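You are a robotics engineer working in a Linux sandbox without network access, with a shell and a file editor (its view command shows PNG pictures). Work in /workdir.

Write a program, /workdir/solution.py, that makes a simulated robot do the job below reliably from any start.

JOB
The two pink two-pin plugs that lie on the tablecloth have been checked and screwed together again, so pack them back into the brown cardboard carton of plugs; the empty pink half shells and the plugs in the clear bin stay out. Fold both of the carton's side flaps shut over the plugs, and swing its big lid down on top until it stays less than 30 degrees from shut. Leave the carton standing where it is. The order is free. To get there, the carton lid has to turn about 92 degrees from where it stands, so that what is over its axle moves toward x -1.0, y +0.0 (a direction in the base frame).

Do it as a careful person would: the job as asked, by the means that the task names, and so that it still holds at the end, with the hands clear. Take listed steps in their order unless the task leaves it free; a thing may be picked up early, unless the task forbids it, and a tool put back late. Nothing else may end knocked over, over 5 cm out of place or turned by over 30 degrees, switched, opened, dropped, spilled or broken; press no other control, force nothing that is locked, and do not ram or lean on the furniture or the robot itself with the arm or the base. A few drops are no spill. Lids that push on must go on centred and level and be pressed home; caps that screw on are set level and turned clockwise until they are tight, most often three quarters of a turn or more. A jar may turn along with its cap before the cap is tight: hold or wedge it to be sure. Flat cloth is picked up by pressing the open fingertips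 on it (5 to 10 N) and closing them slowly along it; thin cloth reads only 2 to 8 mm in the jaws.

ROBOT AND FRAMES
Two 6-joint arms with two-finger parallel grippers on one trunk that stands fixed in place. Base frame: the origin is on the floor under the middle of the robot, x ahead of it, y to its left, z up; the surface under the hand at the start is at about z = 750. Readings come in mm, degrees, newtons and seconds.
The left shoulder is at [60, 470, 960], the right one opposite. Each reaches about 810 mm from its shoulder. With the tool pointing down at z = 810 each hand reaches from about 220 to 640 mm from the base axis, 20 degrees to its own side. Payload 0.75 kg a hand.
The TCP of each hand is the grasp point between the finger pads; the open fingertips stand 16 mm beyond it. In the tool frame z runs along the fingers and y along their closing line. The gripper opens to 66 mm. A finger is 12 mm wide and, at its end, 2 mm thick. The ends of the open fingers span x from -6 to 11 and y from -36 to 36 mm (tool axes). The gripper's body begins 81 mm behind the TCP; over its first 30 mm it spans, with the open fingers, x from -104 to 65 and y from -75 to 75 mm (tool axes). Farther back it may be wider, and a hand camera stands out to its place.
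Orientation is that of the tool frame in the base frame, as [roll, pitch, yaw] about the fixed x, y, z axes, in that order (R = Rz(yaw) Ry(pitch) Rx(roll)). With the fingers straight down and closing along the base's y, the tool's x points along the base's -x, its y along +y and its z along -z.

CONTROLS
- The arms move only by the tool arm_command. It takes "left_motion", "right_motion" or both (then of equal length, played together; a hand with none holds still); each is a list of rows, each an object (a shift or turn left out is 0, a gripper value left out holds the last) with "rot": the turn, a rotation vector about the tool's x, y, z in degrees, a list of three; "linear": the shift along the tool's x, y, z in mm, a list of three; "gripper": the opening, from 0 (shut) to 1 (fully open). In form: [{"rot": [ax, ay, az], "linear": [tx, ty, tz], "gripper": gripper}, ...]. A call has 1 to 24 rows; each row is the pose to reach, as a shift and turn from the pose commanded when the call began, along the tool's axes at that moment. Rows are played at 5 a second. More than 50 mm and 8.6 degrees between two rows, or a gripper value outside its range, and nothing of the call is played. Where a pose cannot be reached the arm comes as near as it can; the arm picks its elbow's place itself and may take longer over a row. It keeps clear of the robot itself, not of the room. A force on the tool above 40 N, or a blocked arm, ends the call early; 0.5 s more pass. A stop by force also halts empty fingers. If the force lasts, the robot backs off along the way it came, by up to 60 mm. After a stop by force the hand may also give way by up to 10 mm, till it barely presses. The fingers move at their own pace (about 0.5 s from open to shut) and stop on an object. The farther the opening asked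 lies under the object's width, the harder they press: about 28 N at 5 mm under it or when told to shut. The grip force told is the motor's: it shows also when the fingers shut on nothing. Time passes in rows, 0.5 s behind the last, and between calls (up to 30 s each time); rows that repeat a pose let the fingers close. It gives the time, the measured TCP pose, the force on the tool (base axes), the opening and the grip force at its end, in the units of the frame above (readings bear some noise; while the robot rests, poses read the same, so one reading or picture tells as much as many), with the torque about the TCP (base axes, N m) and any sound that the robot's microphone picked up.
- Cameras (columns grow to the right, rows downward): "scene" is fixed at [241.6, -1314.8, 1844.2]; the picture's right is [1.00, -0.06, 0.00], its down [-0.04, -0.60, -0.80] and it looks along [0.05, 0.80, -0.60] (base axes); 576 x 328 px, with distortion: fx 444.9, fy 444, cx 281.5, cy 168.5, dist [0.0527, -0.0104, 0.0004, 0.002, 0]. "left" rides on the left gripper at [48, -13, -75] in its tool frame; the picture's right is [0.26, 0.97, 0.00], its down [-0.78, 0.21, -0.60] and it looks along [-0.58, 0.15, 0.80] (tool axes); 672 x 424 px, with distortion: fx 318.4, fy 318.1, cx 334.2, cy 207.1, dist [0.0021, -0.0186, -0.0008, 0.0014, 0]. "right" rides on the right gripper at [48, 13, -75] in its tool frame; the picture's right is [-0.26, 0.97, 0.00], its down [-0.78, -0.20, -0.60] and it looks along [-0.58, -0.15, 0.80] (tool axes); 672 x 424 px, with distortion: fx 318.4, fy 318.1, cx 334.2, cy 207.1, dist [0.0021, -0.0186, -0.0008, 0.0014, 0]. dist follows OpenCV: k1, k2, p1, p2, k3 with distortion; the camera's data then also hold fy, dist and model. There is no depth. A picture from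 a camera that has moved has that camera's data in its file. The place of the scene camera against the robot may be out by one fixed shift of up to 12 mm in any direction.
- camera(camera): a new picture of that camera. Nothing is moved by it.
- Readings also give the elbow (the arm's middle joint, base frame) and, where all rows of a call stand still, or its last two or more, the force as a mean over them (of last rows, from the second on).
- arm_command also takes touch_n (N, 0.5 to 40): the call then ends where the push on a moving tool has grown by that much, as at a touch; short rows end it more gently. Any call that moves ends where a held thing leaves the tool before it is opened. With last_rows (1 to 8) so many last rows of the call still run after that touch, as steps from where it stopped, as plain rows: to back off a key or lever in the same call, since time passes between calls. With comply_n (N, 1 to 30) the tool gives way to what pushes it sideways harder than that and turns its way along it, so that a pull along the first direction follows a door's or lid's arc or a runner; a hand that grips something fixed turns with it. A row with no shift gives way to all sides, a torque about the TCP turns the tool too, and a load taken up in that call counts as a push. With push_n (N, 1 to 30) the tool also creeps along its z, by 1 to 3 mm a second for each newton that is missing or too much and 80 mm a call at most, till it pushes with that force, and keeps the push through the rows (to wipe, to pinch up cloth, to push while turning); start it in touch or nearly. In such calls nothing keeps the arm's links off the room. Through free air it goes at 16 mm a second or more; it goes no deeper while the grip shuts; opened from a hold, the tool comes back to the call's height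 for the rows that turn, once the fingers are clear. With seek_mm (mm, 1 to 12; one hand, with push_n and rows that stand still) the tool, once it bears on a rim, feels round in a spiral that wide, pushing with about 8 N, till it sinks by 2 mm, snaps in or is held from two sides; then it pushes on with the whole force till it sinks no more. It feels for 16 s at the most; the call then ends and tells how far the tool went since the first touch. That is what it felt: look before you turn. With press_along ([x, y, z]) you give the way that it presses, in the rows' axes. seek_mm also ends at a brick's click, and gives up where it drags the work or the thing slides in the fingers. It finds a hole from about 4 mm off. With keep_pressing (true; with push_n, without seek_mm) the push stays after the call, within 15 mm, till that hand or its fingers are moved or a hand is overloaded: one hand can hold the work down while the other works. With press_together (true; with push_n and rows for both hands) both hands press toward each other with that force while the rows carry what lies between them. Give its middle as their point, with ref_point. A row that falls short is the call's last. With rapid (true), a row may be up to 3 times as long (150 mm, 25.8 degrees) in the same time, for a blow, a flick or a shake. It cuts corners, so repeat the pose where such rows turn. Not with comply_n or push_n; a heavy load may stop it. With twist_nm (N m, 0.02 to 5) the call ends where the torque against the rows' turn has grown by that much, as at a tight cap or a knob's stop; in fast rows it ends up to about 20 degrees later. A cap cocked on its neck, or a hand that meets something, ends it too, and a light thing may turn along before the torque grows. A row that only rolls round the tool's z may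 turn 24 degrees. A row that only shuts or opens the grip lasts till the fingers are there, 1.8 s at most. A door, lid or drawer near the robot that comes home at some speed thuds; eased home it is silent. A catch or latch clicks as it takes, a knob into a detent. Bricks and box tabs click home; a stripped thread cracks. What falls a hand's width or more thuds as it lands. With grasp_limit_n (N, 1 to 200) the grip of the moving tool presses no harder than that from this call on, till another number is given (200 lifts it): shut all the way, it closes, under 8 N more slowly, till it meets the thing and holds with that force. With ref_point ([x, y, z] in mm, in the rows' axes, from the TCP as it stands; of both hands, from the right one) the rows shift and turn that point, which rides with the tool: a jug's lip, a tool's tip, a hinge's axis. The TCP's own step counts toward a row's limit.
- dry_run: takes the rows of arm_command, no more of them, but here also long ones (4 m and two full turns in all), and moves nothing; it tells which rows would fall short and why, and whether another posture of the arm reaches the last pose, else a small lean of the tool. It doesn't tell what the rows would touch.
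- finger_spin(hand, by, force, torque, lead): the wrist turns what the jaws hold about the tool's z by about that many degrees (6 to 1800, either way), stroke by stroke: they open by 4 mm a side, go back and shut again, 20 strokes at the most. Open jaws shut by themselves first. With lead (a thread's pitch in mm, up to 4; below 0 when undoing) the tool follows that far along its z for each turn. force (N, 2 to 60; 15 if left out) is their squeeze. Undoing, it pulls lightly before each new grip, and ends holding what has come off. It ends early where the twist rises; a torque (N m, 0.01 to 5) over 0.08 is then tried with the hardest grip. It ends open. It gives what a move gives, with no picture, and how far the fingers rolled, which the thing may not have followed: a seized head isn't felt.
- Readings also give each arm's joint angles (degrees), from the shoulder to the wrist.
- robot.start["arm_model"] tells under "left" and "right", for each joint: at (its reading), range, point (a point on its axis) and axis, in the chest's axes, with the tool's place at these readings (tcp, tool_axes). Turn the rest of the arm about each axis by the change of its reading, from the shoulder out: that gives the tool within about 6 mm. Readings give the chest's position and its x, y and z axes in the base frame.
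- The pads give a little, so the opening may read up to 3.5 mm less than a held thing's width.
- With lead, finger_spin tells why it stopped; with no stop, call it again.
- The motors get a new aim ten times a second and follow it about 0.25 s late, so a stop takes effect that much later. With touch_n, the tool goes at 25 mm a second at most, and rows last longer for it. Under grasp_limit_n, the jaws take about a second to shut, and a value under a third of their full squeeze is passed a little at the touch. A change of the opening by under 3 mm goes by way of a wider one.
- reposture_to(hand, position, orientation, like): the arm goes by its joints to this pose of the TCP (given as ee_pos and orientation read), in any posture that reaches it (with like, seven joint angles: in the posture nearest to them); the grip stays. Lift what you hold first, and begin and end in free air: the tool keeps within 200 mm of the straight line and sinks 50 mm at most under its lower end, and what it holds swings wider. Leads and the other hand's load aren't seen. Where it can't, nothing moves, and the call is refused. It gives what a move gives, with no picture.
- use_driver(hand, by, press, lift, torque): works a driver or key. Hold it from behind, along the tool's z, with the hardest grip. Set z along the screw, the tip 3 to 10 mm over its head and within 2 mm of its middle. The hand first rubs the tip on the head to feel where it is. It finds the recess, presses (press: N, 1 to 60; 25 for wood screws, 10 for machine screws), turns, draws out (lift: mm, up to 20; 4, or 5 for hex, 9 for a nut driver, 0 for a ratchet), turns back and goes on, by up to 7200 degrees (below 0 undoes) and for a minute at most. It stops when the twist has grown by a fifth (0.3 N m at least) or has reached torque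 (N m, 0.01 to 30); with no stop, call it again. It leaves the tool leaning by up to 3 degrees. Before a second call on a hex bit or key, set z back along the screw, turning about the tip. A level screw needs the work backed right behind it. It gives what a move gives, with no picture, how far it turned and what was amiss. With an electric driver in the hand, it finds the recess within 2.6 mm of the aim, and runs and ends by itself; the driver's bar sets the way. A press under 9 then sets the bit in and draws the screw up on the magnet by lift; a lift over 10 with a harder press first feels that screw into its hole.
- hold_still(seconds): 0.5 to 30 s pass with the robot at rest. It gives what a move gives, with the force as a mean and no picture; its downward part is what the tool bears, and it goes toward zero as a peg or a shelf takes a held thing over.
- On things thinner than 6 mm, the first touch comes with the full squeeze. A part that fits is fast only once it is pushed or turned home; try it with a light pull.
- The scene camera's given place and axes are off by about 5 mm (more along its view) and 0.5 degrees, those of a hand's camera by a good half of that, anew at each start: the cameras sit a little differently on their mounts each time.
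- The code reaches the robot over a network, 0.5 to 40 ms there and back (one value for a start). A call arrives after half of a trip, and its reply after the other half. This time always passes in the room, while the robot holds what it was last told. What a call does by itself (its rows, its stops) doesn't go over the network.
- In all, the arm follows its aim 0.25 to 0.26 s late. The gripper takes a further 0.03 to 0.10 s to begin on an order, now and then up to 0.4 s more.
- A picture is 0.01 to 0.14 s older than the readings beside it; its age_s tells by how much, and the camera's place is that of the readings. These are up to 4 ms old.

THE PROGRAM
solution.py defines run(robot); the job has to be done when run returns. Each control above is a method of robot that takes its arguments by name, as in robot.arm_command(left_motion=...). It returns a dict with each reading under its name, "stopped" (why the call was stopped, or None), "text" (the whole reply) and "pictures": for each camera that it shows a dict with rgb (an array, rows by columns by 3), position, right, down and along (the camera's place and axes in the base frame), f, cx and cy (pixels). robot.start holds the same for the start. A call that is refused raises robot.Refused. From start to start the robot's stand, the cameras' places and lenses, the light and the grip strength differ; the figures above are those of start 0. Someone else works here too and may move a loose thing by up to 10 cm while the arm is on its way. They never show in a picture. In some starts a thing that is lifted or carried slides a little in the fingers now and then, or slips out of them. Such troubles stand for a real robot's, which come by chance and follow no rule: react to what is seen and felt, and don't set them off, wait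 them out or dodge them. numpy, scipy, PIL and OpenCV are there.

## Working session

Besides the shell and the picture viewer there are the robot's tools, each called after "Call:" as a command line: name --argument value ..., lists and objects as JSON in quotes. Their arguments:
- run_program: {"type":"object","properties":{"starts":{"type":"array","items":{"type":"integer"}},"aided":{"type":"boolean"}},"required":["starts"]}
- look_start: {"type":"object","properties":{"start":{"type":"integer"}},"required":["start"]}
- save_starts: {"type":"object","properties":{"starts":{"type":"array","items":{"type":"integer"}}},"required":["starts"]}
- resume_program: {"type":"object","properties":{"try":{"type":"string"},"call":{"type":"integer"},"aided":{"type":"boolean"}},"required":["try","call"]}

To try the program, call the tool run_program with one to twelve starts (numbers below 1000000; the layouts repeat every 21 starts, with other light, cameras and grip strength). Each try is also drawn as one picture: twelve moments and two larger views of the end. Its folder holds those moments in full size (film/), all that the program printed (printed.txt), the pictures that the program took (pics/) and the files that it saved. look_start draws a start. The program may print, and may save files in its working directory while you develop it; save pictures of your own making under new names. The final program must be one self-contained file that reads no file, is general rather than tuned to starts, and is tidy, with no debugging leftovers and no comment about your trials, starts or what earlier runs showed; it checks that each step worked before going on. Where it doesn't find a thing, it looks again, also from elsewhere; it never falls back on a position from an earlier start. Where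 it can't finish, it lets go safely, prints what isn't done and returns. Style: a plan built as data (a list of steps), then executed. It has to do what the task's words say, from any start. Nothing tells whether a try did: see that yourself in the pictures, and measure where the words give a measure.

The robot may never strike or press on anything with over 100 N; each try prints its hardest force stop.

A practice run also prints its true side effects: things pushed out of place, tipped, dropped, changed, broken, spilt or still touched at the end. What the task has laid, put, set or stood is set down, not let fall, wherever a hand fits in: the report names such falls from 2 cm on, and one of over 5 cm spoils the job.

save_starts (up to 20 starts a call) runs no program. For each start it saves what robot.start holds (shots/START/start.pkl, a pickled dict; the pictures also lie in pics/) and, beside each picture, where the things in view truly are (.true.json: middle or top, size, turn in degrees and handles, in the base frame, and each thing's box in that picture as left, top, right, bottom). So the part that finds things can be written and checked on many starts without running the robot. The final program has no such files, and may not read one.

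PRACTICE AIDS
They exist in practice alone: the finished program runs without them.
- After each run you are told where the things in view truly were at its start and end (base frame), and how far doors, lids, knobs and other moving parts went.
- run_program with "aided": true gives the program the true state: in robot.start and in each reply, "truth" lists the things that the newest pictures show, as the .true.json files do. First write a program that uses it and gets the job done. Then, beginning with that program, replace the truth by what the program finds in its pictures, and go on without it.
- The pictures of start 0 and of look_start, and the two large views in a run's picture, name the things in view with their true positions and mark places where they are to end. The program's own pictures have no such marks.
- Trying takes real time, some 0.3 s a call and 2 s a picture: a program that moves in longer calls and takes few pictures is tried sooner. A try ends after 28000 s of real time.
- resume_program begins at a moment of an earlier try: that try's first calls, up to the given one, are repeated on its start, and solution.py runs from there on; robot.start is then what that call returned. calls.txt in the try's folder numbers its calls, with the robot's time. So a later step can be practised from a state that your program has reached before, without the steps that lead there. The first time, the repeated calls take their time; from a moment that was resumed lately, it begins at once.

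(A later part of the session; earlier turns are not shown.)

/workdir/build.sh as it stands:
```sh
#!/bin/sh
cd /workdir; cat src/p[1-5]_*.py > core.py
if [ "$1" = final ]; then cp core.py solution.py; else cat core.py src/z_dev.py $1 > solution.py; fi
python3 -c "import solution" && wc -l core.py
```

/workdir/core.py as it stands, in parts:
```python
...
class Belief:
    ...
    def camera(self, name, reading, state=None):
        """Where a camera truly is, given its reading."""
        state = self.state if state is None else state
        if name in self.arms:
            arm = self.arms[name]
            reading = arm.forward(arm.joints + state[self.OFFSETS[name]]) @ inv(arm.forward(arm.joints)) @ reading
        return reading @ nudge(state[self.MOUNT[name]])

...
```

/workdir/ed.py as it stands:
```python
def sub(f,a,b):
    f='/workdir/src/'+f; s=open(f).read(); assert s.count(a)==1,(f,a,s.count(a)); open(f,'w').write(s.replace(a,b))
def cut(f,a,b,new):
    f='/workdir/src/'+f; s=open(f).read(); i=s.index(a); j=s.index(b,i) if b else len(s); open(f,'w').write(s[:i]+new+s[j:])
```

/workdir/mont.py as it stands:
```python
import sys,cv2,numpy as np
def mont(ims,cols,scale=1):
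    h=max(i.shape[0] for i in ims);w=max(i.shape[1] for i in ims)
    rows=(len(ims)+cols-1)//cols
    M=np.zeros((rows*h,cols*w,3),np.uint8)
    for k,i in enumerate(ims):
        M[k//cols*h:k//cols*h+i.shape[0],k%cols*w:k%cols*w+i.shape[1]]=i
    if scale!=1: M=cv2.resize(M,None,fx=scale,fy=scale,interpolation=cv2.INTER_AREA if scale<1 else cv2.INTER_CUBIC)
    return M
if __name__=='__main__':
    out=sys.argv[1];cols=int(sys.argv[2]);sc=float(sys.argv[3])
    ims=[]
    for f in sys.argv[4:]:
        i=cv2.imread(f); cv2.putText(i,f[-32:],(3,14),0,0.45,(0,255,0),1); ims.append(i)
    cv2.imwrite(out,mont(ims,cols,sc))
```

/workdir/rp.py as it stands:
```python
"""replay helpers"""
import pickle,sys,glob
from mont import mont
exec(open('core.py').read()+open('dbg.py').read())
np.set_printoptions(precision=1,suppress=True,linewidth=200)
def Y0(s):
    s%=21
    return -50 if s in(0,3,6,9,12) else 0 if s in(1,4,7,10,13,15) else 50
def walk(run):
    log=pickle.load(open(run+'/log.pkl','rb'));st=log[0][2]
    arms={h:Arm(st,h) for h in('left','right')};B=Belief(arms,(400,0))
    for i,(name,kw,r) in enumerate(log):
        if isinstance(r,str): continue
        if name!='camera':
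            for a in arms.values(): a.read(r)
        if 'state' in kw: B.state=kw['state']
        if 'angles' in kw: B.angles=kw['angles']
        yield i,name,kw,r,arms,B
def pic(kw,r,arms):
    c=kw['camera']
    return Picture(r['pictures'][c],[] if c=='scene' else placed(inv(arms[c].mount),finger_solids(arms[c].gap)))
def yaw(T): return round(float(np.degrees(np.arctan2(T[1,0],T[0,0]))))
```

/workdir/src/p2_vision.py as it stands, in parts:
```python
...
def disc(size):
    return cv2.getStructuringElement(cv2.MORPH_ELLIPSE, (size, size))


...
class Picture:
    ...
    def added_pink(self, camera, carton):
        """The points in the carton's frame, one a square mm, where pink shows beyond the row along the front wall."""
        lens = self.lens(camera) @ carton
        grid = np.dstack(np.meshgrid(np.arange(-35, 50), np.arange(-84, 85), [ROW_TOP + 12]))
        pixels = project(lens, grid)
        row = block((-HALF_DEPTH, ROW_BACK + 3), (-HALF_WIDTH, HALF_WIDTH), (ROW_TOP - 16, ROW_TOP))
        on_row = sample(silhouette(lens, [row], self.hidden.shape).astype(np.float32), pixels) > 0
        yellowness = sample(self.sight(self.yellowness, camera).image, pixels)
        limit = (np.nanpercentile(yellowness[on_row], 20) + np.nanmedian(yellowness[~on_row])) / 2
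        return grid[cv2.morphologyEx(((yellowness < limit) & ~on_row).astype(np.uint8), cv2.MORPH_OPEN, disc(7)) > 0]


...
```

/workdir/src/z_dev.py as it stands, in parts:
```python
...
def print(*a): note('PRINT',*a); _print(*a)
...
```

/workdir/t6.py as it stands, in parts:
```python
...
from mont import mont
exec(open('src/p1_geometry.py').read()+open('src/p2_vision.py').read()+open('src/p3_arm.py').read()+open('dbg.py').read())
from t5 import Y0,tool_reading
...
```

Call:
run_program --starts '[38,39,40,41,43,44]' --aided true

```text
start 38: the program ran to its end; ended at 224 s after 120 calls; force stops 0; side effects: none; picture: runs/014_start38/film.png
truly, at the start (base frame, mm): upper-row plug middle [450.0, -172.0, 754.0], turned 0.0 degrees; upper-row plug middle [350.0, -172.0, 754.0], turned 0.0 degrees; narrow carton flap middle [454.0, -47.0, 863.0], turned to 103.2 degrees (shut 0.0, open 120.0); wide carton flap middle [453.0, 149.0, 868.0], turned to 105.4 degrees (shut 0.0, open 120.0); carton lid middle [528.0, 52.0, 900.0], turned to 106.6 degrees (shut 0.0, open 150.0); carton lock tab middle [391.0, 41.0, 843.0], turned to 165.1 degrees (shut 0.0, open 120.0); new pink plug middle [430.0, -24.0, 795.0], turned -90.0 degrees; new pink plug middle [430.0, 5.0, 795.0], turned -90.0 degrees; plug cover middle [350.0, -172.0, 762.0], turned 0.0 degrees; plug pin middle [344.0, -149.0, 757.0], turned 0.0 degrees; new pink plug middle [430.0, 34.0, 795.0], turned -90.0 degrees; new pink plug middle [429.0, 118.0, 795.0], turned -90.0 degrees; plug pin middle [356.0, -149.0, 757.0], turned 0.0 degrees; new pink plug middle [429.0, 90.0, 795.0], turned -90.0 degrees; new pink plug middle [429.0, 62.0, 795.0], turned -90.0 degrees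; cardboard divider middle [453.0, 49.0, 786.0], turned -90.0 degrees
truly, at the end (base frame, mm): upper-row plug middle [433.0, 22.0, 807.0], turned -90.0 degrees; narrow carton flap middle [456.0, -20.0, 842.0], turned to -0.0 degrees (shut 0.0, open 120.0); wide carton flap middle [455.0, 114.0, 842.0], turned to -0.0 degrees (shut 0.0, open 120.0); carton lid middle [455.0, 52.0, 858.0], turned to 13.3 degrees (shut 0.0, open 150.0); carton lock tab middle [392.0, 41.0, 843.0], turned to 165.1 degrees (shut 0.0, open 120.0); new pink plug middle [431.0, -24.0, 795.0], turned -90.0 degrees; new pink plug middle [431.0, 118.0, 795.0], turned -90.0 degrees; plug cover middle [433.0, 22.0, 815.0], turned -90.0 degrees; new pink plug middle [432.0, 5.0, 795.0], turned -90.0 degrees; new pink plug middle [431.0, 90.0, 795.0], turned -90.0 degrees; new pink plug middle [432.0, 34.0, 795.0], turned -90.0 degrees; new pink plug middle [431.0, 62.0, 795.0], turned -90.0 degrees; plug carton middle [456.0, 50.0, 796.0], turned -90.0 degrees
truly, parts that move: narrow carton flap turns from 0 (shut) to 120 (open) degrees: 103.2 at the start, -0 to 103.2 on the way, -0 at the end; wide carton flap turns from 0 (shut) to 120 (open) degrees: 105.4 at the start, -0 to 105.4 on the way, -0 at the end; carton lid turns from 0 (shut) to 150 (open) degrees: 106.6 at the start, 13 to 106.7 on the way, 13.3 at the end; carton lock tab turns from 0 (shut) to 120 (open) degrees: 165.1 at the start, 165.1 to 165.1 on the way, 165.1 at the end
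INJECT slide [ 0.   3.6  0.   1.3  0.  -4.6]
INJECT move to [ 487.1 -158. ] yaw -174
INJECT slide [ 0.   9.   0.   1.1  0.  -5.5]
Done: both plugs are packed, the flaps are folded and the lid is shut.

start 39: the program ran to its end; ended at 220 s after 124 calls; force stops 0; side effects: none; picture: runs/014_start39/film.png
truly, at the start (base frame, mm): upper-row plug middle [450.0, -172.0, 754.0], turned 0.0 degrees; upper-row plug middle [350.0, -172.0, 754.0], turned 0.0 degrees; narrow carton flap middle [454.0, -47.0, 863.0], turned to 103.2 degrees (shut 0.0, open 120.0); wide carton flap middle [453.0, 149.0, 868.0], turned to 105.4 degrees (shut 0.0, open 120.0); carton lid middle [528.0, 52.0, 900.0], turned to 106.6 degrees (shut 0.0, open 150.0); carton lock tab middle [391.0, 41.0, 843.0], turned to 165.1 degrees (shut 0.0, open 120.0); new pink plug middle [429.0, 118.0, 795.0], turned -90.0 degrees; new pink plug middle [429.0, 90.0, 795.0], turned -90.0 degrees; new pink plug middle [429.0, 62.0, 795.0], turned -90.0 degrees; new pink plug middle [430.0, -24.0, 795.0], turned -90.0 degrees; new pink plug middle [430.0, 34.0, 795.0], turned -90.0 degrees; plug cover middle [350.0, -172.0, 762.0], turned 0.0 degrees; new pink plug middle [430.0, 5.0, 795.0], turned -90.0 degrees; plug pin middle [344.0, -149.0, 757.0], turned 0.0 degrees; plug pin middle [356.0, -149.0, 757.0], turned 0.0 degrees; cardboard divider middle [453.0, 49.0, 786.0], turned -90.0 degrees
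truly, at the end (base frame, mm): narrow carton flap middle [455.0, -20.0, 842.0], turned to -0.0 degrees (shut 0.0, open 120.0); wide carton flap middle [454.0, 114.0, 842.0], turned to -0.0 degrees (shut 0.0, open 120.0); carton lid middle [455.0, 52.0, 858.0], turned to 13.3 degrees (shut 0.0, open 150.0); carton lock tab middle [392.0, 41.0, 843.0], turned to 165.1 degrees (shut 0.0, open 120.0); new pink plug middle [430.0, 118.0, 795.0], turned -90.0 degrees; new pink plug middle [431.0, -24.0, 795.0], turned -90.0 degrees; new pink plug middle [431.0, 90.0, 795.0], turned -90.0 degrees; new pink plug middle [432.0, 6.0, 795.0], turned -90.0 degrees; new pink plug middle [431.0, 62.0, 795.0], turned -90.0 degrees; new pink plug middle [431.0, 33.0, 795.0], turned -90.0 degrees; plug carton middle [455.0, 50.0, 796.0], turned -90.0 degrees
truly, parts that move: narrow carton flap turns from 0 (shut) to 120 (open) degrees: 103.2 at the start, -0 to 103.2 on the way, -0 at the end; wide carton flap turns from 0 (shut) to 120 (open) degrees: 105.4 at the start, -0 to 105.4 on the way, -0 at the end; carton lid turns from 0 (shut) to 150 (open) degrees: 106.6 at the start, 13.1 to 106.7 on the way, 13.3 at the end; carton lock tab turns from 0 (shut) to 120 (open) degrees: 165.1 at the start, 165.1 to 165.1 on the way, 165.1 at the end; terminal screw turns from 720 (shut) to 0 (open) degrees: 720 at the start, 720 to 720 on the way, 720 at the end
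INJECT slide [ 0.  14.5  0.  -1.2  0.  -3.3]
INJECT move to [ 454.9 -113.7] yaw 90
pack the second plug: the plug is not where it was
INJECT slide [ 0.   2.4  0.  -3.4  0.  -5. ]
Done: both plugs are packed, the flaps are folded and the lid is shut.

start 40: the program ran to its end; ended at 213 s after 123 calls; force stops 0; side effects: none; picture: runs/014_start40/film.png
truly, at the start (base frame, mm): upper-row plug middle [450.0, -172.0, 754.0], turned 0.0 degrees; upper-row plug middle [350.0, -172.0, 754.0], turned 0.0 degrees; narrow carton flap middle [454.0, -47.0, 863.0], turned to 103.2 degrees (shut 0.0, open 120.0); wide carton flap middle [453.0, 149.0, 868.0], turned to 105.4 degrees (shut 0.0, open 120.0); carton lid middle [528.0, 52.0, 900.0], turned to 106.6 degrees (shut 0.0, open 150.0); carton lock tab middle [391.0, 41.0, 843.0], turned to 165.1 degrees (shut 0.0, open 120.0); new pink plug middle [429.0, 118.0, 795.0], turned -90.0 degrees; new pink plug middle [429.0, 90.0, 795.0], turned -90.0 degrees; new pink plug middle [429.0, 62.0, 795.0], turned -90.0 degrees; cardboard divider middle [453.0, 49.0, 786.0], turned -90.0 degrees; new pink plug middle [430.0, -24.0, 795.0], turned -90.0 degrees; plug carton middle [454.0, 50.0, 796.0], turned -90.0 degrees; plug cover middle [350.0, -172.0, 762.0], turned 0.0 degrees; plug pin middle [344.0, -149.0, 757.0], turned 0.0 degrees; plug pin middle [356.0, -149.0, 757.0], turned 0.0 degrees; plug cover middle [450.0, -172.0, 762.0], turned 0.0 degrees
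truly, at the end (base frame, mm): narrow carton flap middle [455.0, -20.0, 842.0], turned to -0.0 degrees (shut 0.0, open 120.0); wide carton flap middle [454.0, 114.0, 842.0], turned to -0.0 degrees (shut 0.0, open 120.0); carton lid middle [455.0, 52.0, 858.0], turned to 13.3 degrees (shut 0.0, open 150.0); carton lock tab middle [392.0, 40.0, 843.0], turned to 165.1 degrees (shut 0.0, open 120.0); new pink plug middle [430.0, 118.0, 795.0], turned -90.0 degrees; new pink plug middle [431.0, -25.0, 795.0], turned -90.0 degrees; plug cover middle [433.0, 75.0, 815.0], turned -89.0 degrees; new pink plug middle [431.0, 90.0, 795.0], turned -90.0 degrees; new pink plug middle [432.0, 5.0, 795.0], turned -90.0 degrees; new pink plug middle [431.0, 62.0, 795.0], turned -90.0 degrees; new pink plug middle [431.0, 33.0, 795.0], turned -90.0 degrees; plug carton middle [455.0, 49.0, 796.0], turned -90.0 degrees
truly, parts that move: narrow carton flap turns from 0 (shut) to 120 (open) degrees: 103.2 at the start, -0 to 103.2 on the way, -0 at the end; wide carton flap turns from 0 (shut) to 120 (open) degrees: 105.4 at the start, -0 to 105.4 on the way, -0 at the end; carton lid turns from 0 (shut) to 150 (open) degrees: 106.6 at the start, 13.1 to 106.7 on the way, 13.3 at the end; carton lock tab turns from 0 (shut) to 120 (open) degrees: 165.1 at the start, 165.1 to 165.1 on the way, 165.1 at the end
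INJECT slide [ 0.   7.4  0.  -3.6  0.   1.2]
INJECT move to [ 473.4 -262.4] yaw 88
pack the second plug: the plug is not where it was
INJECT slide [ 0.  12.5  0.   4.7  0.  -1. ]
Done: both plugs are packed, the flaps are folded and the lid is shut.

start 41: the program ran to its end; ended at 219 s after 127 calls; force stops 0; side effects: none; picture: runs/014_start41/film.png
truly, at the start (base frame, mm): upper-row plug middle [450.0, -172.0, 754.0], turned 0.0 degrees; upper-row plug middle [350.0, -172.0, 754.0], turned 0.0 degrees; narrow carton flap middle [454.0, -47.0, 863.0], turned to 103.2 degrees (shut 0.0, open 120.0); wide carton flap middle [453.0, 149.0, 868.0], turned to 105.4 degrees (shut 0.0, open 120.0); carton lid middle [528.0, 52.0, 900.0], turned to 106.6 degrees (shut 0.0, open 150.0); carton lock tab middle [391.0, 41.0, 843.0], turned to 165.1 degrees (shut 0.0, open 120.0); new pink plug middle [429.0, 118.0, 795.0], turned -90.0 degrees; new pink plug middle [429.0, 90.0, 795.0], turned -90.0 degrees; new pink plug middle [429.0, 62.0, 795.0], turned -90.0 degrees; new pink plug middle [430.0, 34.0, 795.0], turned -90.0 degrees; new pink plug middle [430.0, 5.0, 795.0], turned -90.0 degrees; cardboard divider middle [453.0, 49.0, 786.0], turned -90.0 degrees; plug carton middle [454.0, 50.0, 796.0], turned -90.0 degrees; new pink plug middle [430.0, -24.0, 795.0], turned -90.0 degrees; plug cover middle [350.0, -172.0, 762.0], turned 0.0 degrees; plug pin middle [344.0, -149.0, 757.0], turned 0.0 degrees
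truly, at the end (base frame, mm): narrow carton flap middle [456.0, -20.0, 842.0], turned to -0.0 degrees (shut 0.0, open 120.0); wide carton flap middle [455.0, 114.0, 842.0], turned to -0.0 degrees (shut 0.0, open 120.0); carton lid middle [455.0, 52.0, 858.0], turned to 13.3 degrees (shut 0.0, open 150.0); carton lock tab middle [393.0, 41.0, 843.0], turned to 165.1 degrees (shut 0.0, open 120.0); new pink plug middle [432.0, -24.0, 795.0], turned -90.0 degrees; new pink plug middle [431.0, 118.0, 795.0], turned -90.0 degrees; plug cover middle [437.0, 74.0, 815.0], turned -92.0 degrees; new pink plug middle [432.0, 5.0, 795.0], turned -90.0 degrees; new pink plug middle [431.0, 90.0, 795.0], turned -90.0 degrees; new pink plug middle [431.0, 33.0, 795.0], turned -90.0 degrees; new pink plug middle [431.0, 62.0, 795.0], turned -90.0 degrees; plug carton middle [456.0, 49.0, 796.0], turned -90.0 degrees
truly, parts that move: narrow carton flap turns from 0 (shut) to 120 (open) degrees: 103.2 at the start, -0 to 103.2 on the way, -0 at the end; wide carton flap turns from 0 (shut) to 120 (open) degrees: 105.4 at the start, -0 to 105.4 on the way, -0 at the end; carton lid turns from 0 (shut) to 150 (open) degrees: 106.6 at the start, 13 to 106.7 on the way, 13.3 at the end; carton lock tab turns from 0 (shut) to 120 (open) degrees: 165.1 at the start, 165.1 to 165.1 on the way, 165.1 at the end
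INJECT slide [0.  7.5 0.  2.8 0.  3.6]
INJECT move to [ 383.6 -137.1] yaw 88
pack the second plug: the plug is not where it was
INJECT slide [ 0.  14.2  0.   6.8  0.   3.5]
Done: both plugs are packed, the flaps are folded and the lid is shut.

start 43: the program ran to its end; ended at 224 s after 127 calls; force stops 0; side effects: none; picture: runs/014_start43/film.png
truly, at the start (base frame, mm): upper-row plug middle [450.0, -222.0, 754.0], turned 0.0 degrees; upper-row plug middle [350.0, -222.0, 754.0], turned 0.0 degrees; narrow carton flap middle [454.0, -97.0, 863.0], turned to 103.2 degrees (shut 0.0, open 120.0); wide carton flap middle [453.0, 99.0, 868.0], turned to 105.4 degrees (shut 0.0, open 120.0); carton lid middle [528.0, 2.0, 900.0], turned to 106.6 degrees (shut 0.0, open 150.0); carton lock tab middle [391.0, -9.0, 843.0], turned to 165.1 degrees (shut 0.0, open 120.0); new pink plug middle [429.0, 68.0, 795.0], turned -90.0 degrees; new pink plug middle [429.0, 40.0, 795.0], turned -90.0 degrees; new pink plug middle [429.0, 12.0, 795.0], turned -90.0 degrees; new pink plug middle [430.0, -16.0, 795.0], turned -90.0 degrees; new pink plug middle [430.0, -45.0, 795.0], turned -90.0 degrees; cardboard divider middle [453.0, -1.0, 786.0], turned -90.0 degrees; plug carton middle [454.0, 0.0, 796.0], turned -90.0 degrees; new pink plug middle [430.0, -74.0, 795.0], turned -90.0 degrees; plug cover middle [350.0, -222.0, 762.0], turned 0.0 degrees; case screw middle [350.0, -220.0, 758.0], turned 0.0 degrees
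truly, at the end (base frame, mm): upper-row plug middle [434.0, -27.0, 807.0], turned -90.0 degrees; upper-row plug middle [432.0, 24.0, 807.0], turned -90.0 degrees; narrow carton flap middle [456.0, -70.0, 842.0], turned to -0.0 degrees (shut 0.0, open 120.0); wide carton flap middle [455.0, 64.0, 842.0], turned to -0.0 degrees (shut 0.0, open 120.0); carton lid middle [455.0, 2.0, 858.0], turned to 13.3 degrees (shut 0.0, open 150.0); carton lock tab middle [392.0, -9.0, 843.0], turned to 165.1 degrees (shut 0.0, open 120.0); new pink plug middle [431.0, -74.0, 795.0], turned -90.0 degrees; new pink plug middle [431.0, 68.0, 795.0], turned -90.0 degrees; plug cover middle [434.0, -27.0, 815.0], turned -90.0 degrees; plug cover middle [432.0, 24.0, 815.0], turned -90.0 degrees; new pink plug middle [432.0, -44.0, 795.0], turned -90.0 degrees; new pink plug middle [431.0, 39.0, 795.0], turned -90.0 degrees; new pink plug middle [431.0, -17.0, 795.0], turned -90.0 degrees; new pink plug middle [431.0, 12.0, 795.0], turned -90.0 degrees; plug carton middle [456.0, 0.0, 796.0], turned -90.0 degrees
truly, parts that move: narrow carton flap turns from 0 (shut) to 120 (open) degrees: 103.2 at the start, -0 to 103.2 on the way, -0 at the end; wide carton flap turns from 0 (shut) to 120 (open) degrees: 105.4 at the start, -0 to 105.4 on the way, -0 at the end; carton lid turns from 0 (shut) to 150 (open) degrees: 106.6 at the start, 13.1 to 106.7 on the way, 13.3 at the end; carton lock tab turns from 0 (shut) to 120 (open) degrees: 165.1 at the start, 165.1 to 165.1 on the way, 165.1 at the end
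INJECT slide [ 0.   8.   0.  -4.   0.  -1.9]
INJECT move to [ 371.  -258.2] yaw -107
pack the second plug: the plug is not where it was
INJECT slide [ 0.  -2.6  0.  -1.6  0.  -2.3]
Done: both plugs are packed, the flaps are folded and the lid is shut.

start 44: the program ran to its end; ended at 277 s after 158 calls; force stops 0; side effects: none; picture: runs/014_start44/film.png
truly, at the start (base frame, mm): upper-row plug middle [450.0, -172.0, 754.0], turned 0.0 degrees; upper-row plug middle [350.0, -172.0, 754.0], turned 0.0 degrees; narrow carton flap middle [454.0, -47.0, 863.0], turned to 103.2 degrees (shut 0.0, open 120.0); wide carton flap middle [453.0, 149.0, 868.0], turned to 105.4 degrees (shut 0.0, open 120.0); carton lid middle [528.0, 52.0, 900.0], turned to 106.6 degrees (shut 0.0, open 150.0); carton lock tab middle [391.0, 41.0, 843.0], turned to 165.1 degrees (shut 0.0, open 120.0); new pink plug middle [429.0, 90.0, 795.0], turned -90.0 degrees; new pink plug middle [429.0, 118.0, 795.0], turned -90.0 degrees; new pink plug middle [429.0, 62.0, 795.0], turned -90.0 degrees; new pink plug middle [430.0, 34.0, 795.0], turned -90.0 degrees; new pink plug middle [430.0, -24.0, 795.0], turned -90.0 degrees; plug cover middle [350.0, -172.0, 762.0], turned 0.0 degrees; plug pin middle [344.0, -149.0, 757.0], turned 0.0 degrees; new pink plug middle [430.0, 5.0, 795.0], turned -90.0 degrees; plug pin middle [356.0, -149.0, 757.0], turned 0.0 degrees; cardboard divider middle [453.0, 49.0, 786.0], turned -90.0 degrees
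truly, at the end (base frame, mm): upper-row plug middle [423.0, 20.0, 807.0], turned -90.0 degrees; upper-row plug middle [431.0, 75.0, 807.0], turned -90.0 degrees; narrow carton flap middle [455.0, -20.0, 842.0], turned to -0.0 degrees (shut 0.0, open 120.0); wide carton flap middle [454.0, 114.0, 842.0], turned to -0.0 degrees (shut 0.0, open 120.0); carton lid middle [455.0, 52.0, 858.0], turned to 13.3 degrees (shut 0.0, open 150.0); carton lock tab middle [392.0, 41.0, 843.0], turned to 165.1 degrees (shut 0.0, open 120.0); new pink plug middle [431.0, -24.0, 795.0], turned -90.0 degrees; plug cover middle [423.0, 20.0, 815.0], turned -90.0 degrees; new pink plug middle [431.0, 119.0, 795.0], turned -90.0 degrees; plug cover middle [431.0, 75.0, 815.0], turned -90.0 degrees; new pink plug middle [431.0, 5.0, 795.0], turned -90.0 degrees; new pink plug middle [431.0, 92.0, 795.0], turned -90.0 degrees; new pink plug middle [431.0, 34.0, 795.0], turned -90.0 degrees; new pink plug middle [432.0, 64.0, 795.0], turned -90.0 degrees; plug carton middle [455.0, 50.0, 796.0], turned -90.0 degrees
truly, parts that move: narrow carton flap turns from 0 (shut) to 120 (open) degrees: 103.2 at the start, -0 to 103.2 on the way, -0 at the end; wide carton flap turns from 0 (shut) to 120 (open) degrees: 105.4 at the start, -0 to 105.4 on the way, -0 at the end; carton lid turns from 0 (shut) to 150 (open) degrees: 106.6 at the start, 13.1 to 106.7 on the way, 13.3 at the end; carton lock tab turns from 0 (shut) to 120 (open) degrees: 165.1 at the start, 165.1 to 165.1 on the way, 165.1 at the end; previous channel key slides from 0 (shut) to 1 (open) mm: -0 at the start, -0 to -0 on the way, -0 at the end; volume down key slides from 0 (shut) to 1 (open) mm: -0 at the start,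 -0 to -0 on the way, -0 at the end; next channel key slides from 0 (shut) to 1 (open) mm: -0 at the start, -0 to -0 on the way, -0 at the end; volume up key slides from 0 (shut) to 1 (open) mm: -0 at the start, -0 to -0 on the way, -0 at the end
INJECT slide [ 0.   0.2  0.  -0.9  0.  -1. ]
INJECT move to [ 503.3 -169.1] yaw -67
pack the second plug: the plug is not where it was
INJECT slide [ 0.  -6.7  0.  -6.   0.  -4.3]
pack the second plug: the plug does not show in the carton
A plug left the fingers over the carton and is not on the cloth, so it is taken to lie inside.
Done: both plugs are packed, the flaps are folded and the lid is shut.
```

```bash
cd /workdir && for r in runs/014_*; do echo $r $(grep truth $r/notes.txt | grep "'wide f': 105" | grep "), (" | tail -1 | sed 's/.*\]\]//') $(grep " pink " $r/notes.txt | tail -1); done; grep -h -A1 "^choose" runs/014_start{38,43,44}/notes.txt | grep choose | grep -v "gap 0"; python3 - <<'EOF'
from ed import *
sub('p2_vision.py','''        return grid[cv2.morphologyEx(((yellowness < limit) & ~on_row).astype(np.uint8), cv2.MORPH_OPEN, disc(7)) > 0]
''','''        pink = ((yellowness < limit) & ~on_row).astype(np.uint8)
        return grid[cv2.morphologyEx(pink, cv2.MORPH_OPEN, np.ones((11, 3), np.uint8)) > 0]
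''')
EOF
./build.sh; cat > t15.py <<'EOF'
from rp import *
for run in sys.argv[1:]:
  out=[]
  P=[int(l.split()[0][1:]) for l in open(run+'/notes.txt') if ' pink ' in l]
  for i,name,kw,r,arms,B in walk(run):
    if 'last' in kw and kw['camera']!='scene' and kw['result']:
        c=kw['camera']
        if (c=='left' and i<5) or i in P or (c=='right' and 15<i<21 and len(out)<2):
            p=pic(kw,r,arms);g=p.added_pink(B.camera(c,p.reading),B.carton)
            out.append(len(g))
  print(run[-8:],out,end='; ')
EOF
python3 t15.py runs/01[0-4]_*
```

```text
runs/014_start38 [([469.0, 77.0, 807.0], -90.0, 22), ([432.0, 23.0, 815.0], -89.0, 0)] #90 pink [(-45, -16, 392), (11, 45, 1066)]
runs/014_start39 [([474.0, 76.0, 805.0], -90.0, 19), ([469.0, 23.0, 807.0], -88.0, 23)] #94 pink [(-42, -6, 965), (13, 43, 1068)]
runs/014_start40 [([432.0, 76.0, 815.0], -89.0, 0), ([467.0, 26.0, 808.0], -86.0, 24)] #93 pink [(-42, 3, 1351), (9, 43, 463)]
runs/014_start41 [([435.0, 75.0, 815.0], -92.0, 0), ([468.0, 22.0, 807.0], -87.0, 23)] #97 pink [(-45, -8, 1032), (6, 36, 542)]
runs/014_start43 [([431.0, 25.0, 815.0], -90.0, 0), ([434.0, -25.0, 815.0], -90.0, 0)] #97 pink [(-45, -7, 585), (4, 36, 413)]
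runs/014_start44 [([430.0, 76.0, 815.0], -90.0, 0), ([423.0, 21.0, 815.0], -90.0, 0)] #98 pink [(7, 37, 405)]
choose right cost 0.0 gap 66 room 35.9 tip(C) [-107.6 -208.3    7. ] z [0.0, 0.34, -0.94] bend 103
choose right cost 3.2 gap 37 room 3.0 tip(C) [-3.8 23.2 60. ] z [0.4, 0.19, -0.89] bend 23
choose right cost 0.0 gap 66 room 32.7 tip(C) [  -8.7 -209.2    7. ] z [0.0, 0.34, -0.94] bend 82
choose right cost 0.0 gap 66 room 32.7 tip(C) [  -8.7 -209.2    7. ] z [0.0, 0.34, -0.94] bend 82
choose right cost 2.0 gap 66 room 24.0 tip(C) [  11.2 -204.7    7. ] z [-0.34, -0.02, -0.94] bend 28
choose right cost 1.0 gap 37 room 7.6 tip(C) [-13.2 -28.   54.7] z [0.28, 0.0, -0.96] bend 20
choose right cost 0.0 gap 66 room 32.9 tip(C) [-105.9 -207.4    7. ] z [0.0, 0.34, -0.94] bend 109
choose right cost 1.4 gap 37 room 5.8 tip(C) [-11.1  24.   59.1] z [0.36, 0.0, -0.93] bend 26
choose right cost 0.0 gap 66 room 32.4 tip(C) [  -6.6 -208.8    7. ] z [-0.01, 0.34, -0.94] bend 87
choose right cost 0.0 gap 66 room 32.4 tip(C) [  -6.6 -208.8    7. ] z [-0.01, 0.34, -0.94] bend 87
choose right cost 0.0 gap 66 room 27.0 tip(C) [ -86.7 -270.2    7. ] z [-0.1, -0.33, -0.94] bend 76
choose right cost 4.2 gap 37 room 8.2 tip(C) [ -7.5 -28.1  60.2] z [0.38, 0.0, -0.93] bend 50
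choose right cost 0.0 gap 66 room 34.4 tip(C) [-105.8 -207.5    7. ] z [-0.0, 0.34, -0.94] bend 102
choose right cost 2.0 gap 37 room 3.3 tip(C) [-9.3 22.7 61.9] z [0.35, 0.19, -0.92] bend 13
choose right cost 0.0 gap 66 room 32.3 tip(C) [  -6.1 -208.2    7. ] z [-0.0, 0.34, -0.94] bend 80
choose right cost 0.0 gap 66 room 32.3 tip(C) [  -6.1 -208.2    7. ] z [-0.0, 0.34, -0.94] bend 80
choose right cost 1.0 gap 66 room 15.3 tip(C) [  43.7 -224.6    5.4] z [0.08, -0.19, -0.98] bend 45
choose right cost 2.0 gap 37 room 2.2 tip(C) [-21.2 -28.   58.7] z [0.27, 0.01, -0.96] bend 19
1033 core.py
_start21 [0, 0]; _start22 [0, 0]; _start23 [0, 0]; _start24 [0, 0]; _start25 [0, 0]; _start26 [0, 0]; _start27 [0, 0]; _start28 [0, 0]; _start29 [0, 0]; _start30 [0, 0]; _start31 [0, 0]; rt250118 [0, 0]; rt381902 [0, 0]; rt512777 [0, 0]; rt648230 [0, 0]; art70413 [0, 0]; rt903551 [0, 0]; _start32 [0, 0, 433, 825]; _start33 [0, 0, 288, 645]; _start34 [0, 0, 301, 771]; _start35 [0, 0, 460, 1149]; _start36 [0, 0, 181, 903, 892]; _start37 [0, 0, 397, 392, 1039]; _start38 [0, 0, 1079, 1473]; _start39 [0, 0, 1102, 2018]; _start40 [0, 0, 488, 1805]; _start41 [0, 0, 516, 1553]; _start43 [0, 0, 421, 1024]; _start44 [0, 0, 415, 570, 568]; 
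```

```bash
cd /workdir; ls; wc -l src/*.py; cat build.sh inj.sh; cat src/p1_geometry.py
```

```text
a1.py
build.sh
cal.pkl
col.py
core.py
dbg.py
e1.py
e2.py
e3.py
e4.py
e5.py
ed.py
fits.pkl
fits2.pkl
inj.sh
lib0.py
lst.py
mont.py
pics
rp.py
runs
sh.npy
shots
sm.py
solution.py
src
start0
t1.py
t10.py
t11.py
t12.py
t13.py
t14.py
t15.py
t16.py
t2.py
t3.py
t4.py
t5.py
t6.py
t7.py
t8.py
t9.py
v
vis1.py
viz.py
x1.py
x_inj.py
  177 src/p1_geometry.py
  227 src/p2_vision.py
  149 src/p3_arm.py
  240 src/p4_job.py
  240 src/p5_steps.py
   77 src/z_dev.py
 1110 total
#!/bin/sh
cd /workdir; cat src/p[1-5]_*.py > core.py
if [ "$1" = final ]; then cp core.py solution.py; else cat core.py src/z_dev.py $1 > solution.py; fi
python3 -c "import solution" && wc -l core.py
#!/bin/sh
sed "s/__FAULTS__/'$1'/" x_inj.py > /tmp/inj.py; ./build.sh /tmp/inj.py
"""Pack the two loose plugs into their carton, fold its side flaps and shut its lid.

Units are mm and degrees, and a pose is a 4 x 4 matrix. The arms' readings are some degrees off, so
the carton's outline serves as a gauge: each picture of it refines both the carton's place and the
errors of the camera and arm that took it.
"""
from collections import namedtuple
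from functools import lru_cache
from itertools import product

import cv2
import numpy as np
from numpy.linalg import inv, norm
from scipy import ndimage
from scipy.spatial import ConvexHull
from scipy.spatial.transform import Rotation

TABLE = 750           # height of the cloth, roughly
TIP = 16              # fingertips beyond the TCP
OPEN = 66             # widest finger gap
ATTEMPTS = 4

# The carton's frame: origin under its middle, the lid's hinge on the +x side.
HALF_DEPTH, HALF_WIDTH, RIM = 56, 92.5, 92
LID_HINGE = np.array([58, 0, 92.3])
ROW_TOP, ROW_BACK = 53, -11      # top and rear edge of the row of plugs along the front wall
NARROW, WIDE, LID = range(3)
FLAP_SIDE = {NARROW: -1, WIDE: 1}
FLAP_LENGTH = {NARROW: 43.6, WIDE: 51.6}
STANDING_OPEN = 105   # first guess at the angle of each hinge


class Mishap(Exception):
    """A step did not go as planned."""


# ---------------------------------------------------------------- geometry

def turn(x=0, y=0, z=0):
    """The pose that turns by a rotation vector."""
    pose = np.eye(4)
    pose[:3, :3] = cv2.Rodrigues(np.radians([float(x), y, z]))[0]
    return pose


def shift(x=0, y=0, z=0):
    pose = np.eye(4)
    pose[:3, 3] = x, y, z
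    return pose


def nudge(six):
    """The pose of a rotation vector followed by a shift."""
    return shift(*six[3:6]) @ turn(*six[:3])


def twist(pose):
    """The inverse of nudge."""
    return np.r_[Rotation.from_matrix(pose[:3, :3]).as_rotvec(degrees=True), pose[:3, 3]]


def upright(x, y, z, yaw):
    return shift(x, y, z) @ turn(z=yaw)


def from_axes(axes, place):
    return shift(*place) @ turn(*Rotation.from_matrix(np.transpose(axes)).as_rotvec(degrees=True))


def apply(pose, points):
    return np.asarray(points, float) @ pose[:3, :3].T + pose[:3, 3]


def placed(pose, solids):
    return [apply(pose, solid) for solid in solids]


def apart(first, second):
    """Distance and angle between two poses."""
    six = twist(inv(first) @ second)
    return norm(six[3:]), norm(six[:3])


def fingertips(point, yaw=0, ahead=0, aside=0):
    """The tool pose with the fingertips at a point, pointing down and leaning toward +x and +y."""
    return shift(*point) @ turn(x=aside) @ turn(y=-ahead) @ turn(z=yaw) @ turn(y=180) @ shift(z=-TIP)


def slopes(function, at, step=0.02):
    """The Jacobian of a function, by differences."""
    value = function(at)
    return np.stack([(function(at + step * unit) - value) / step for unit in np.eye(len(at))], 1)


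# ---------------------------------------------------------------- shapes, as lists of convex solids

def block(xs, ys, zs):
    return np.array(list(product(xs, ys, zs)), float)


def finger_solids(gap):
    finger = np.vstack([block((-6, 11), (0, 2), (TIP,)), block((-26, 27), (3, 27), (-42,)),
                        block((-32, 32), (3, 29), (-66,))])
    return [(finger + (0, gap / 2, 0)) * (1, side, 1) for side in (-1, 1)]


HAND_BODY = [block((-27, 27), (-75, 75), (-81, -110)), block((-113, 0), (-27, 27), (-100, -148)),
             block((27, 68), (-25, 25), (-76, -100)), block((-40, 40), (-45, 45), (-66, -230))]


def on_lid(angle, along, y, under=0):
    """A point of the lid, given by its distance from the hinge and its depth under the top."""
    return apply(shift(*LID_HINGE) @ turn(y=angle), (-along, y, -under))


def carton_parts(angles):
    """The carton's flat panels: those of each hinged part, and last those of the box."""
    parts = []
    for flap, front_corner in ((NARROW, -44.5), (WIDE, -49.5)):
        side, length = FLAP_SIDE[flap], FLAP_LENGTH[flap]
        panel = [(-50.5, 0, 0), (52.7, 0, 0), (48, -side * length, 0), (front_corner, -side * length, 0)]
        parts.append([apply(shift(0, side * HALF_WIDTH, RIM) @ turn(x=-side * angles[flap]), panel)])
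    top = [(-1.5, -90, 0), (-1.5, 90.5, 0), (108, 92, 0), (108, -26, 0), (82, -90, 0)]
    lips = [[(108, 91.5, 0), (108, -26, 0), (107, -26, 20), (107, 91.5, 20)],
            [(108, -26, 0), (82, -90, 0), (80.5, -90, 27.5), (106, -26, 27.5)]]
    parts.append([apply(shift(*LID_HINGE) @ turn(y=angles[LID]), np.multiply(panel, (-1, 1, -1)))
                  for panel in [top] + lips])
    floor = np.array([(-1, -1, 0), (1, -1, 0), (1, 1, 0), (-1, 1, 0)]) * (HALF_DEPTH, HALF_WIDTH, 0.0)
    rim = floor + (0, 0, RIM)
    parts.append([floor] + [np.array([floor[i - 1], floor[i], rim[i], rim[i - 1]]) for i in range(4)])
    return parts


def carton_solids(angles):
    return [panel for part in carton_parts(angles) for panel in part]


# A plug's frame: origin under the middle of its body, the pins toward +x.
Lie = namedtuple("Lie", "solids pins width height")
Plug = namedtuple("Plug", "pose lie")
PLUG_BODY = [np.vstack([block((x,), (-half, half), (0, 16)) for x, half in sections])
             for sections in ([(-21.5, 11), (-12, 8.3)], [(-12, 8.3), (-3, 13.7), (21.5, 13.7)])]
PINS = block(np.arange(25, 37, 1.5), (-6.3, 6.3), (6, 8, 10))
ROLLED = shift(0, 8, 13.7) @ turn(x=90)
FLAT = Lie(PLUG_BODY, PINS, 28, 16)
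ON_EDGE = Lie(placed(ROLLED, PLUG_BODY), apply(ROLLED, PINS), 16, 28)


def plug_bulk(plug):
    """The box around a plug with its pins."""
    return apply(plug.pose, block((-21.5, 37.5), (-plug.lie.width / 2, plug.lie.width / 2), (0, plug.lie.height)))


def panel_points(panels):
    """Points on flat convex panels, densest along their edges."""
    points = []
    for panel in panels:
        edge = np.vstack([np.linspace(a, b, int(norm(b - a) / 6) + 2) for a, b in zip(panel, np.roll(panel, 1, 0))])
        points += [edge] + [(edge + (panel.mean(0) - edge) * share)[::3] for share in (0.3, 0.6)]
    return np.vstack(points)


def box_points(corners):
    return panel_points([corners[[0, 2, 6, 4]], corners[[1, 3, 7, 5]]])


@lru_cache(None)
def hand_hulls(gap):
    return [ConvexHull(solid).equations for solid in finger_solids(gap) + HAND_BODY]


def room(tool, hulls, points):
    """How far the nearest of the points is from the hulls that ride with the tool."""
    local = apply(inv(tool), points).T
    return min((hull[:, :3] @ local + hull[:, 3:]).max(0).min() for hull in hulls)
```

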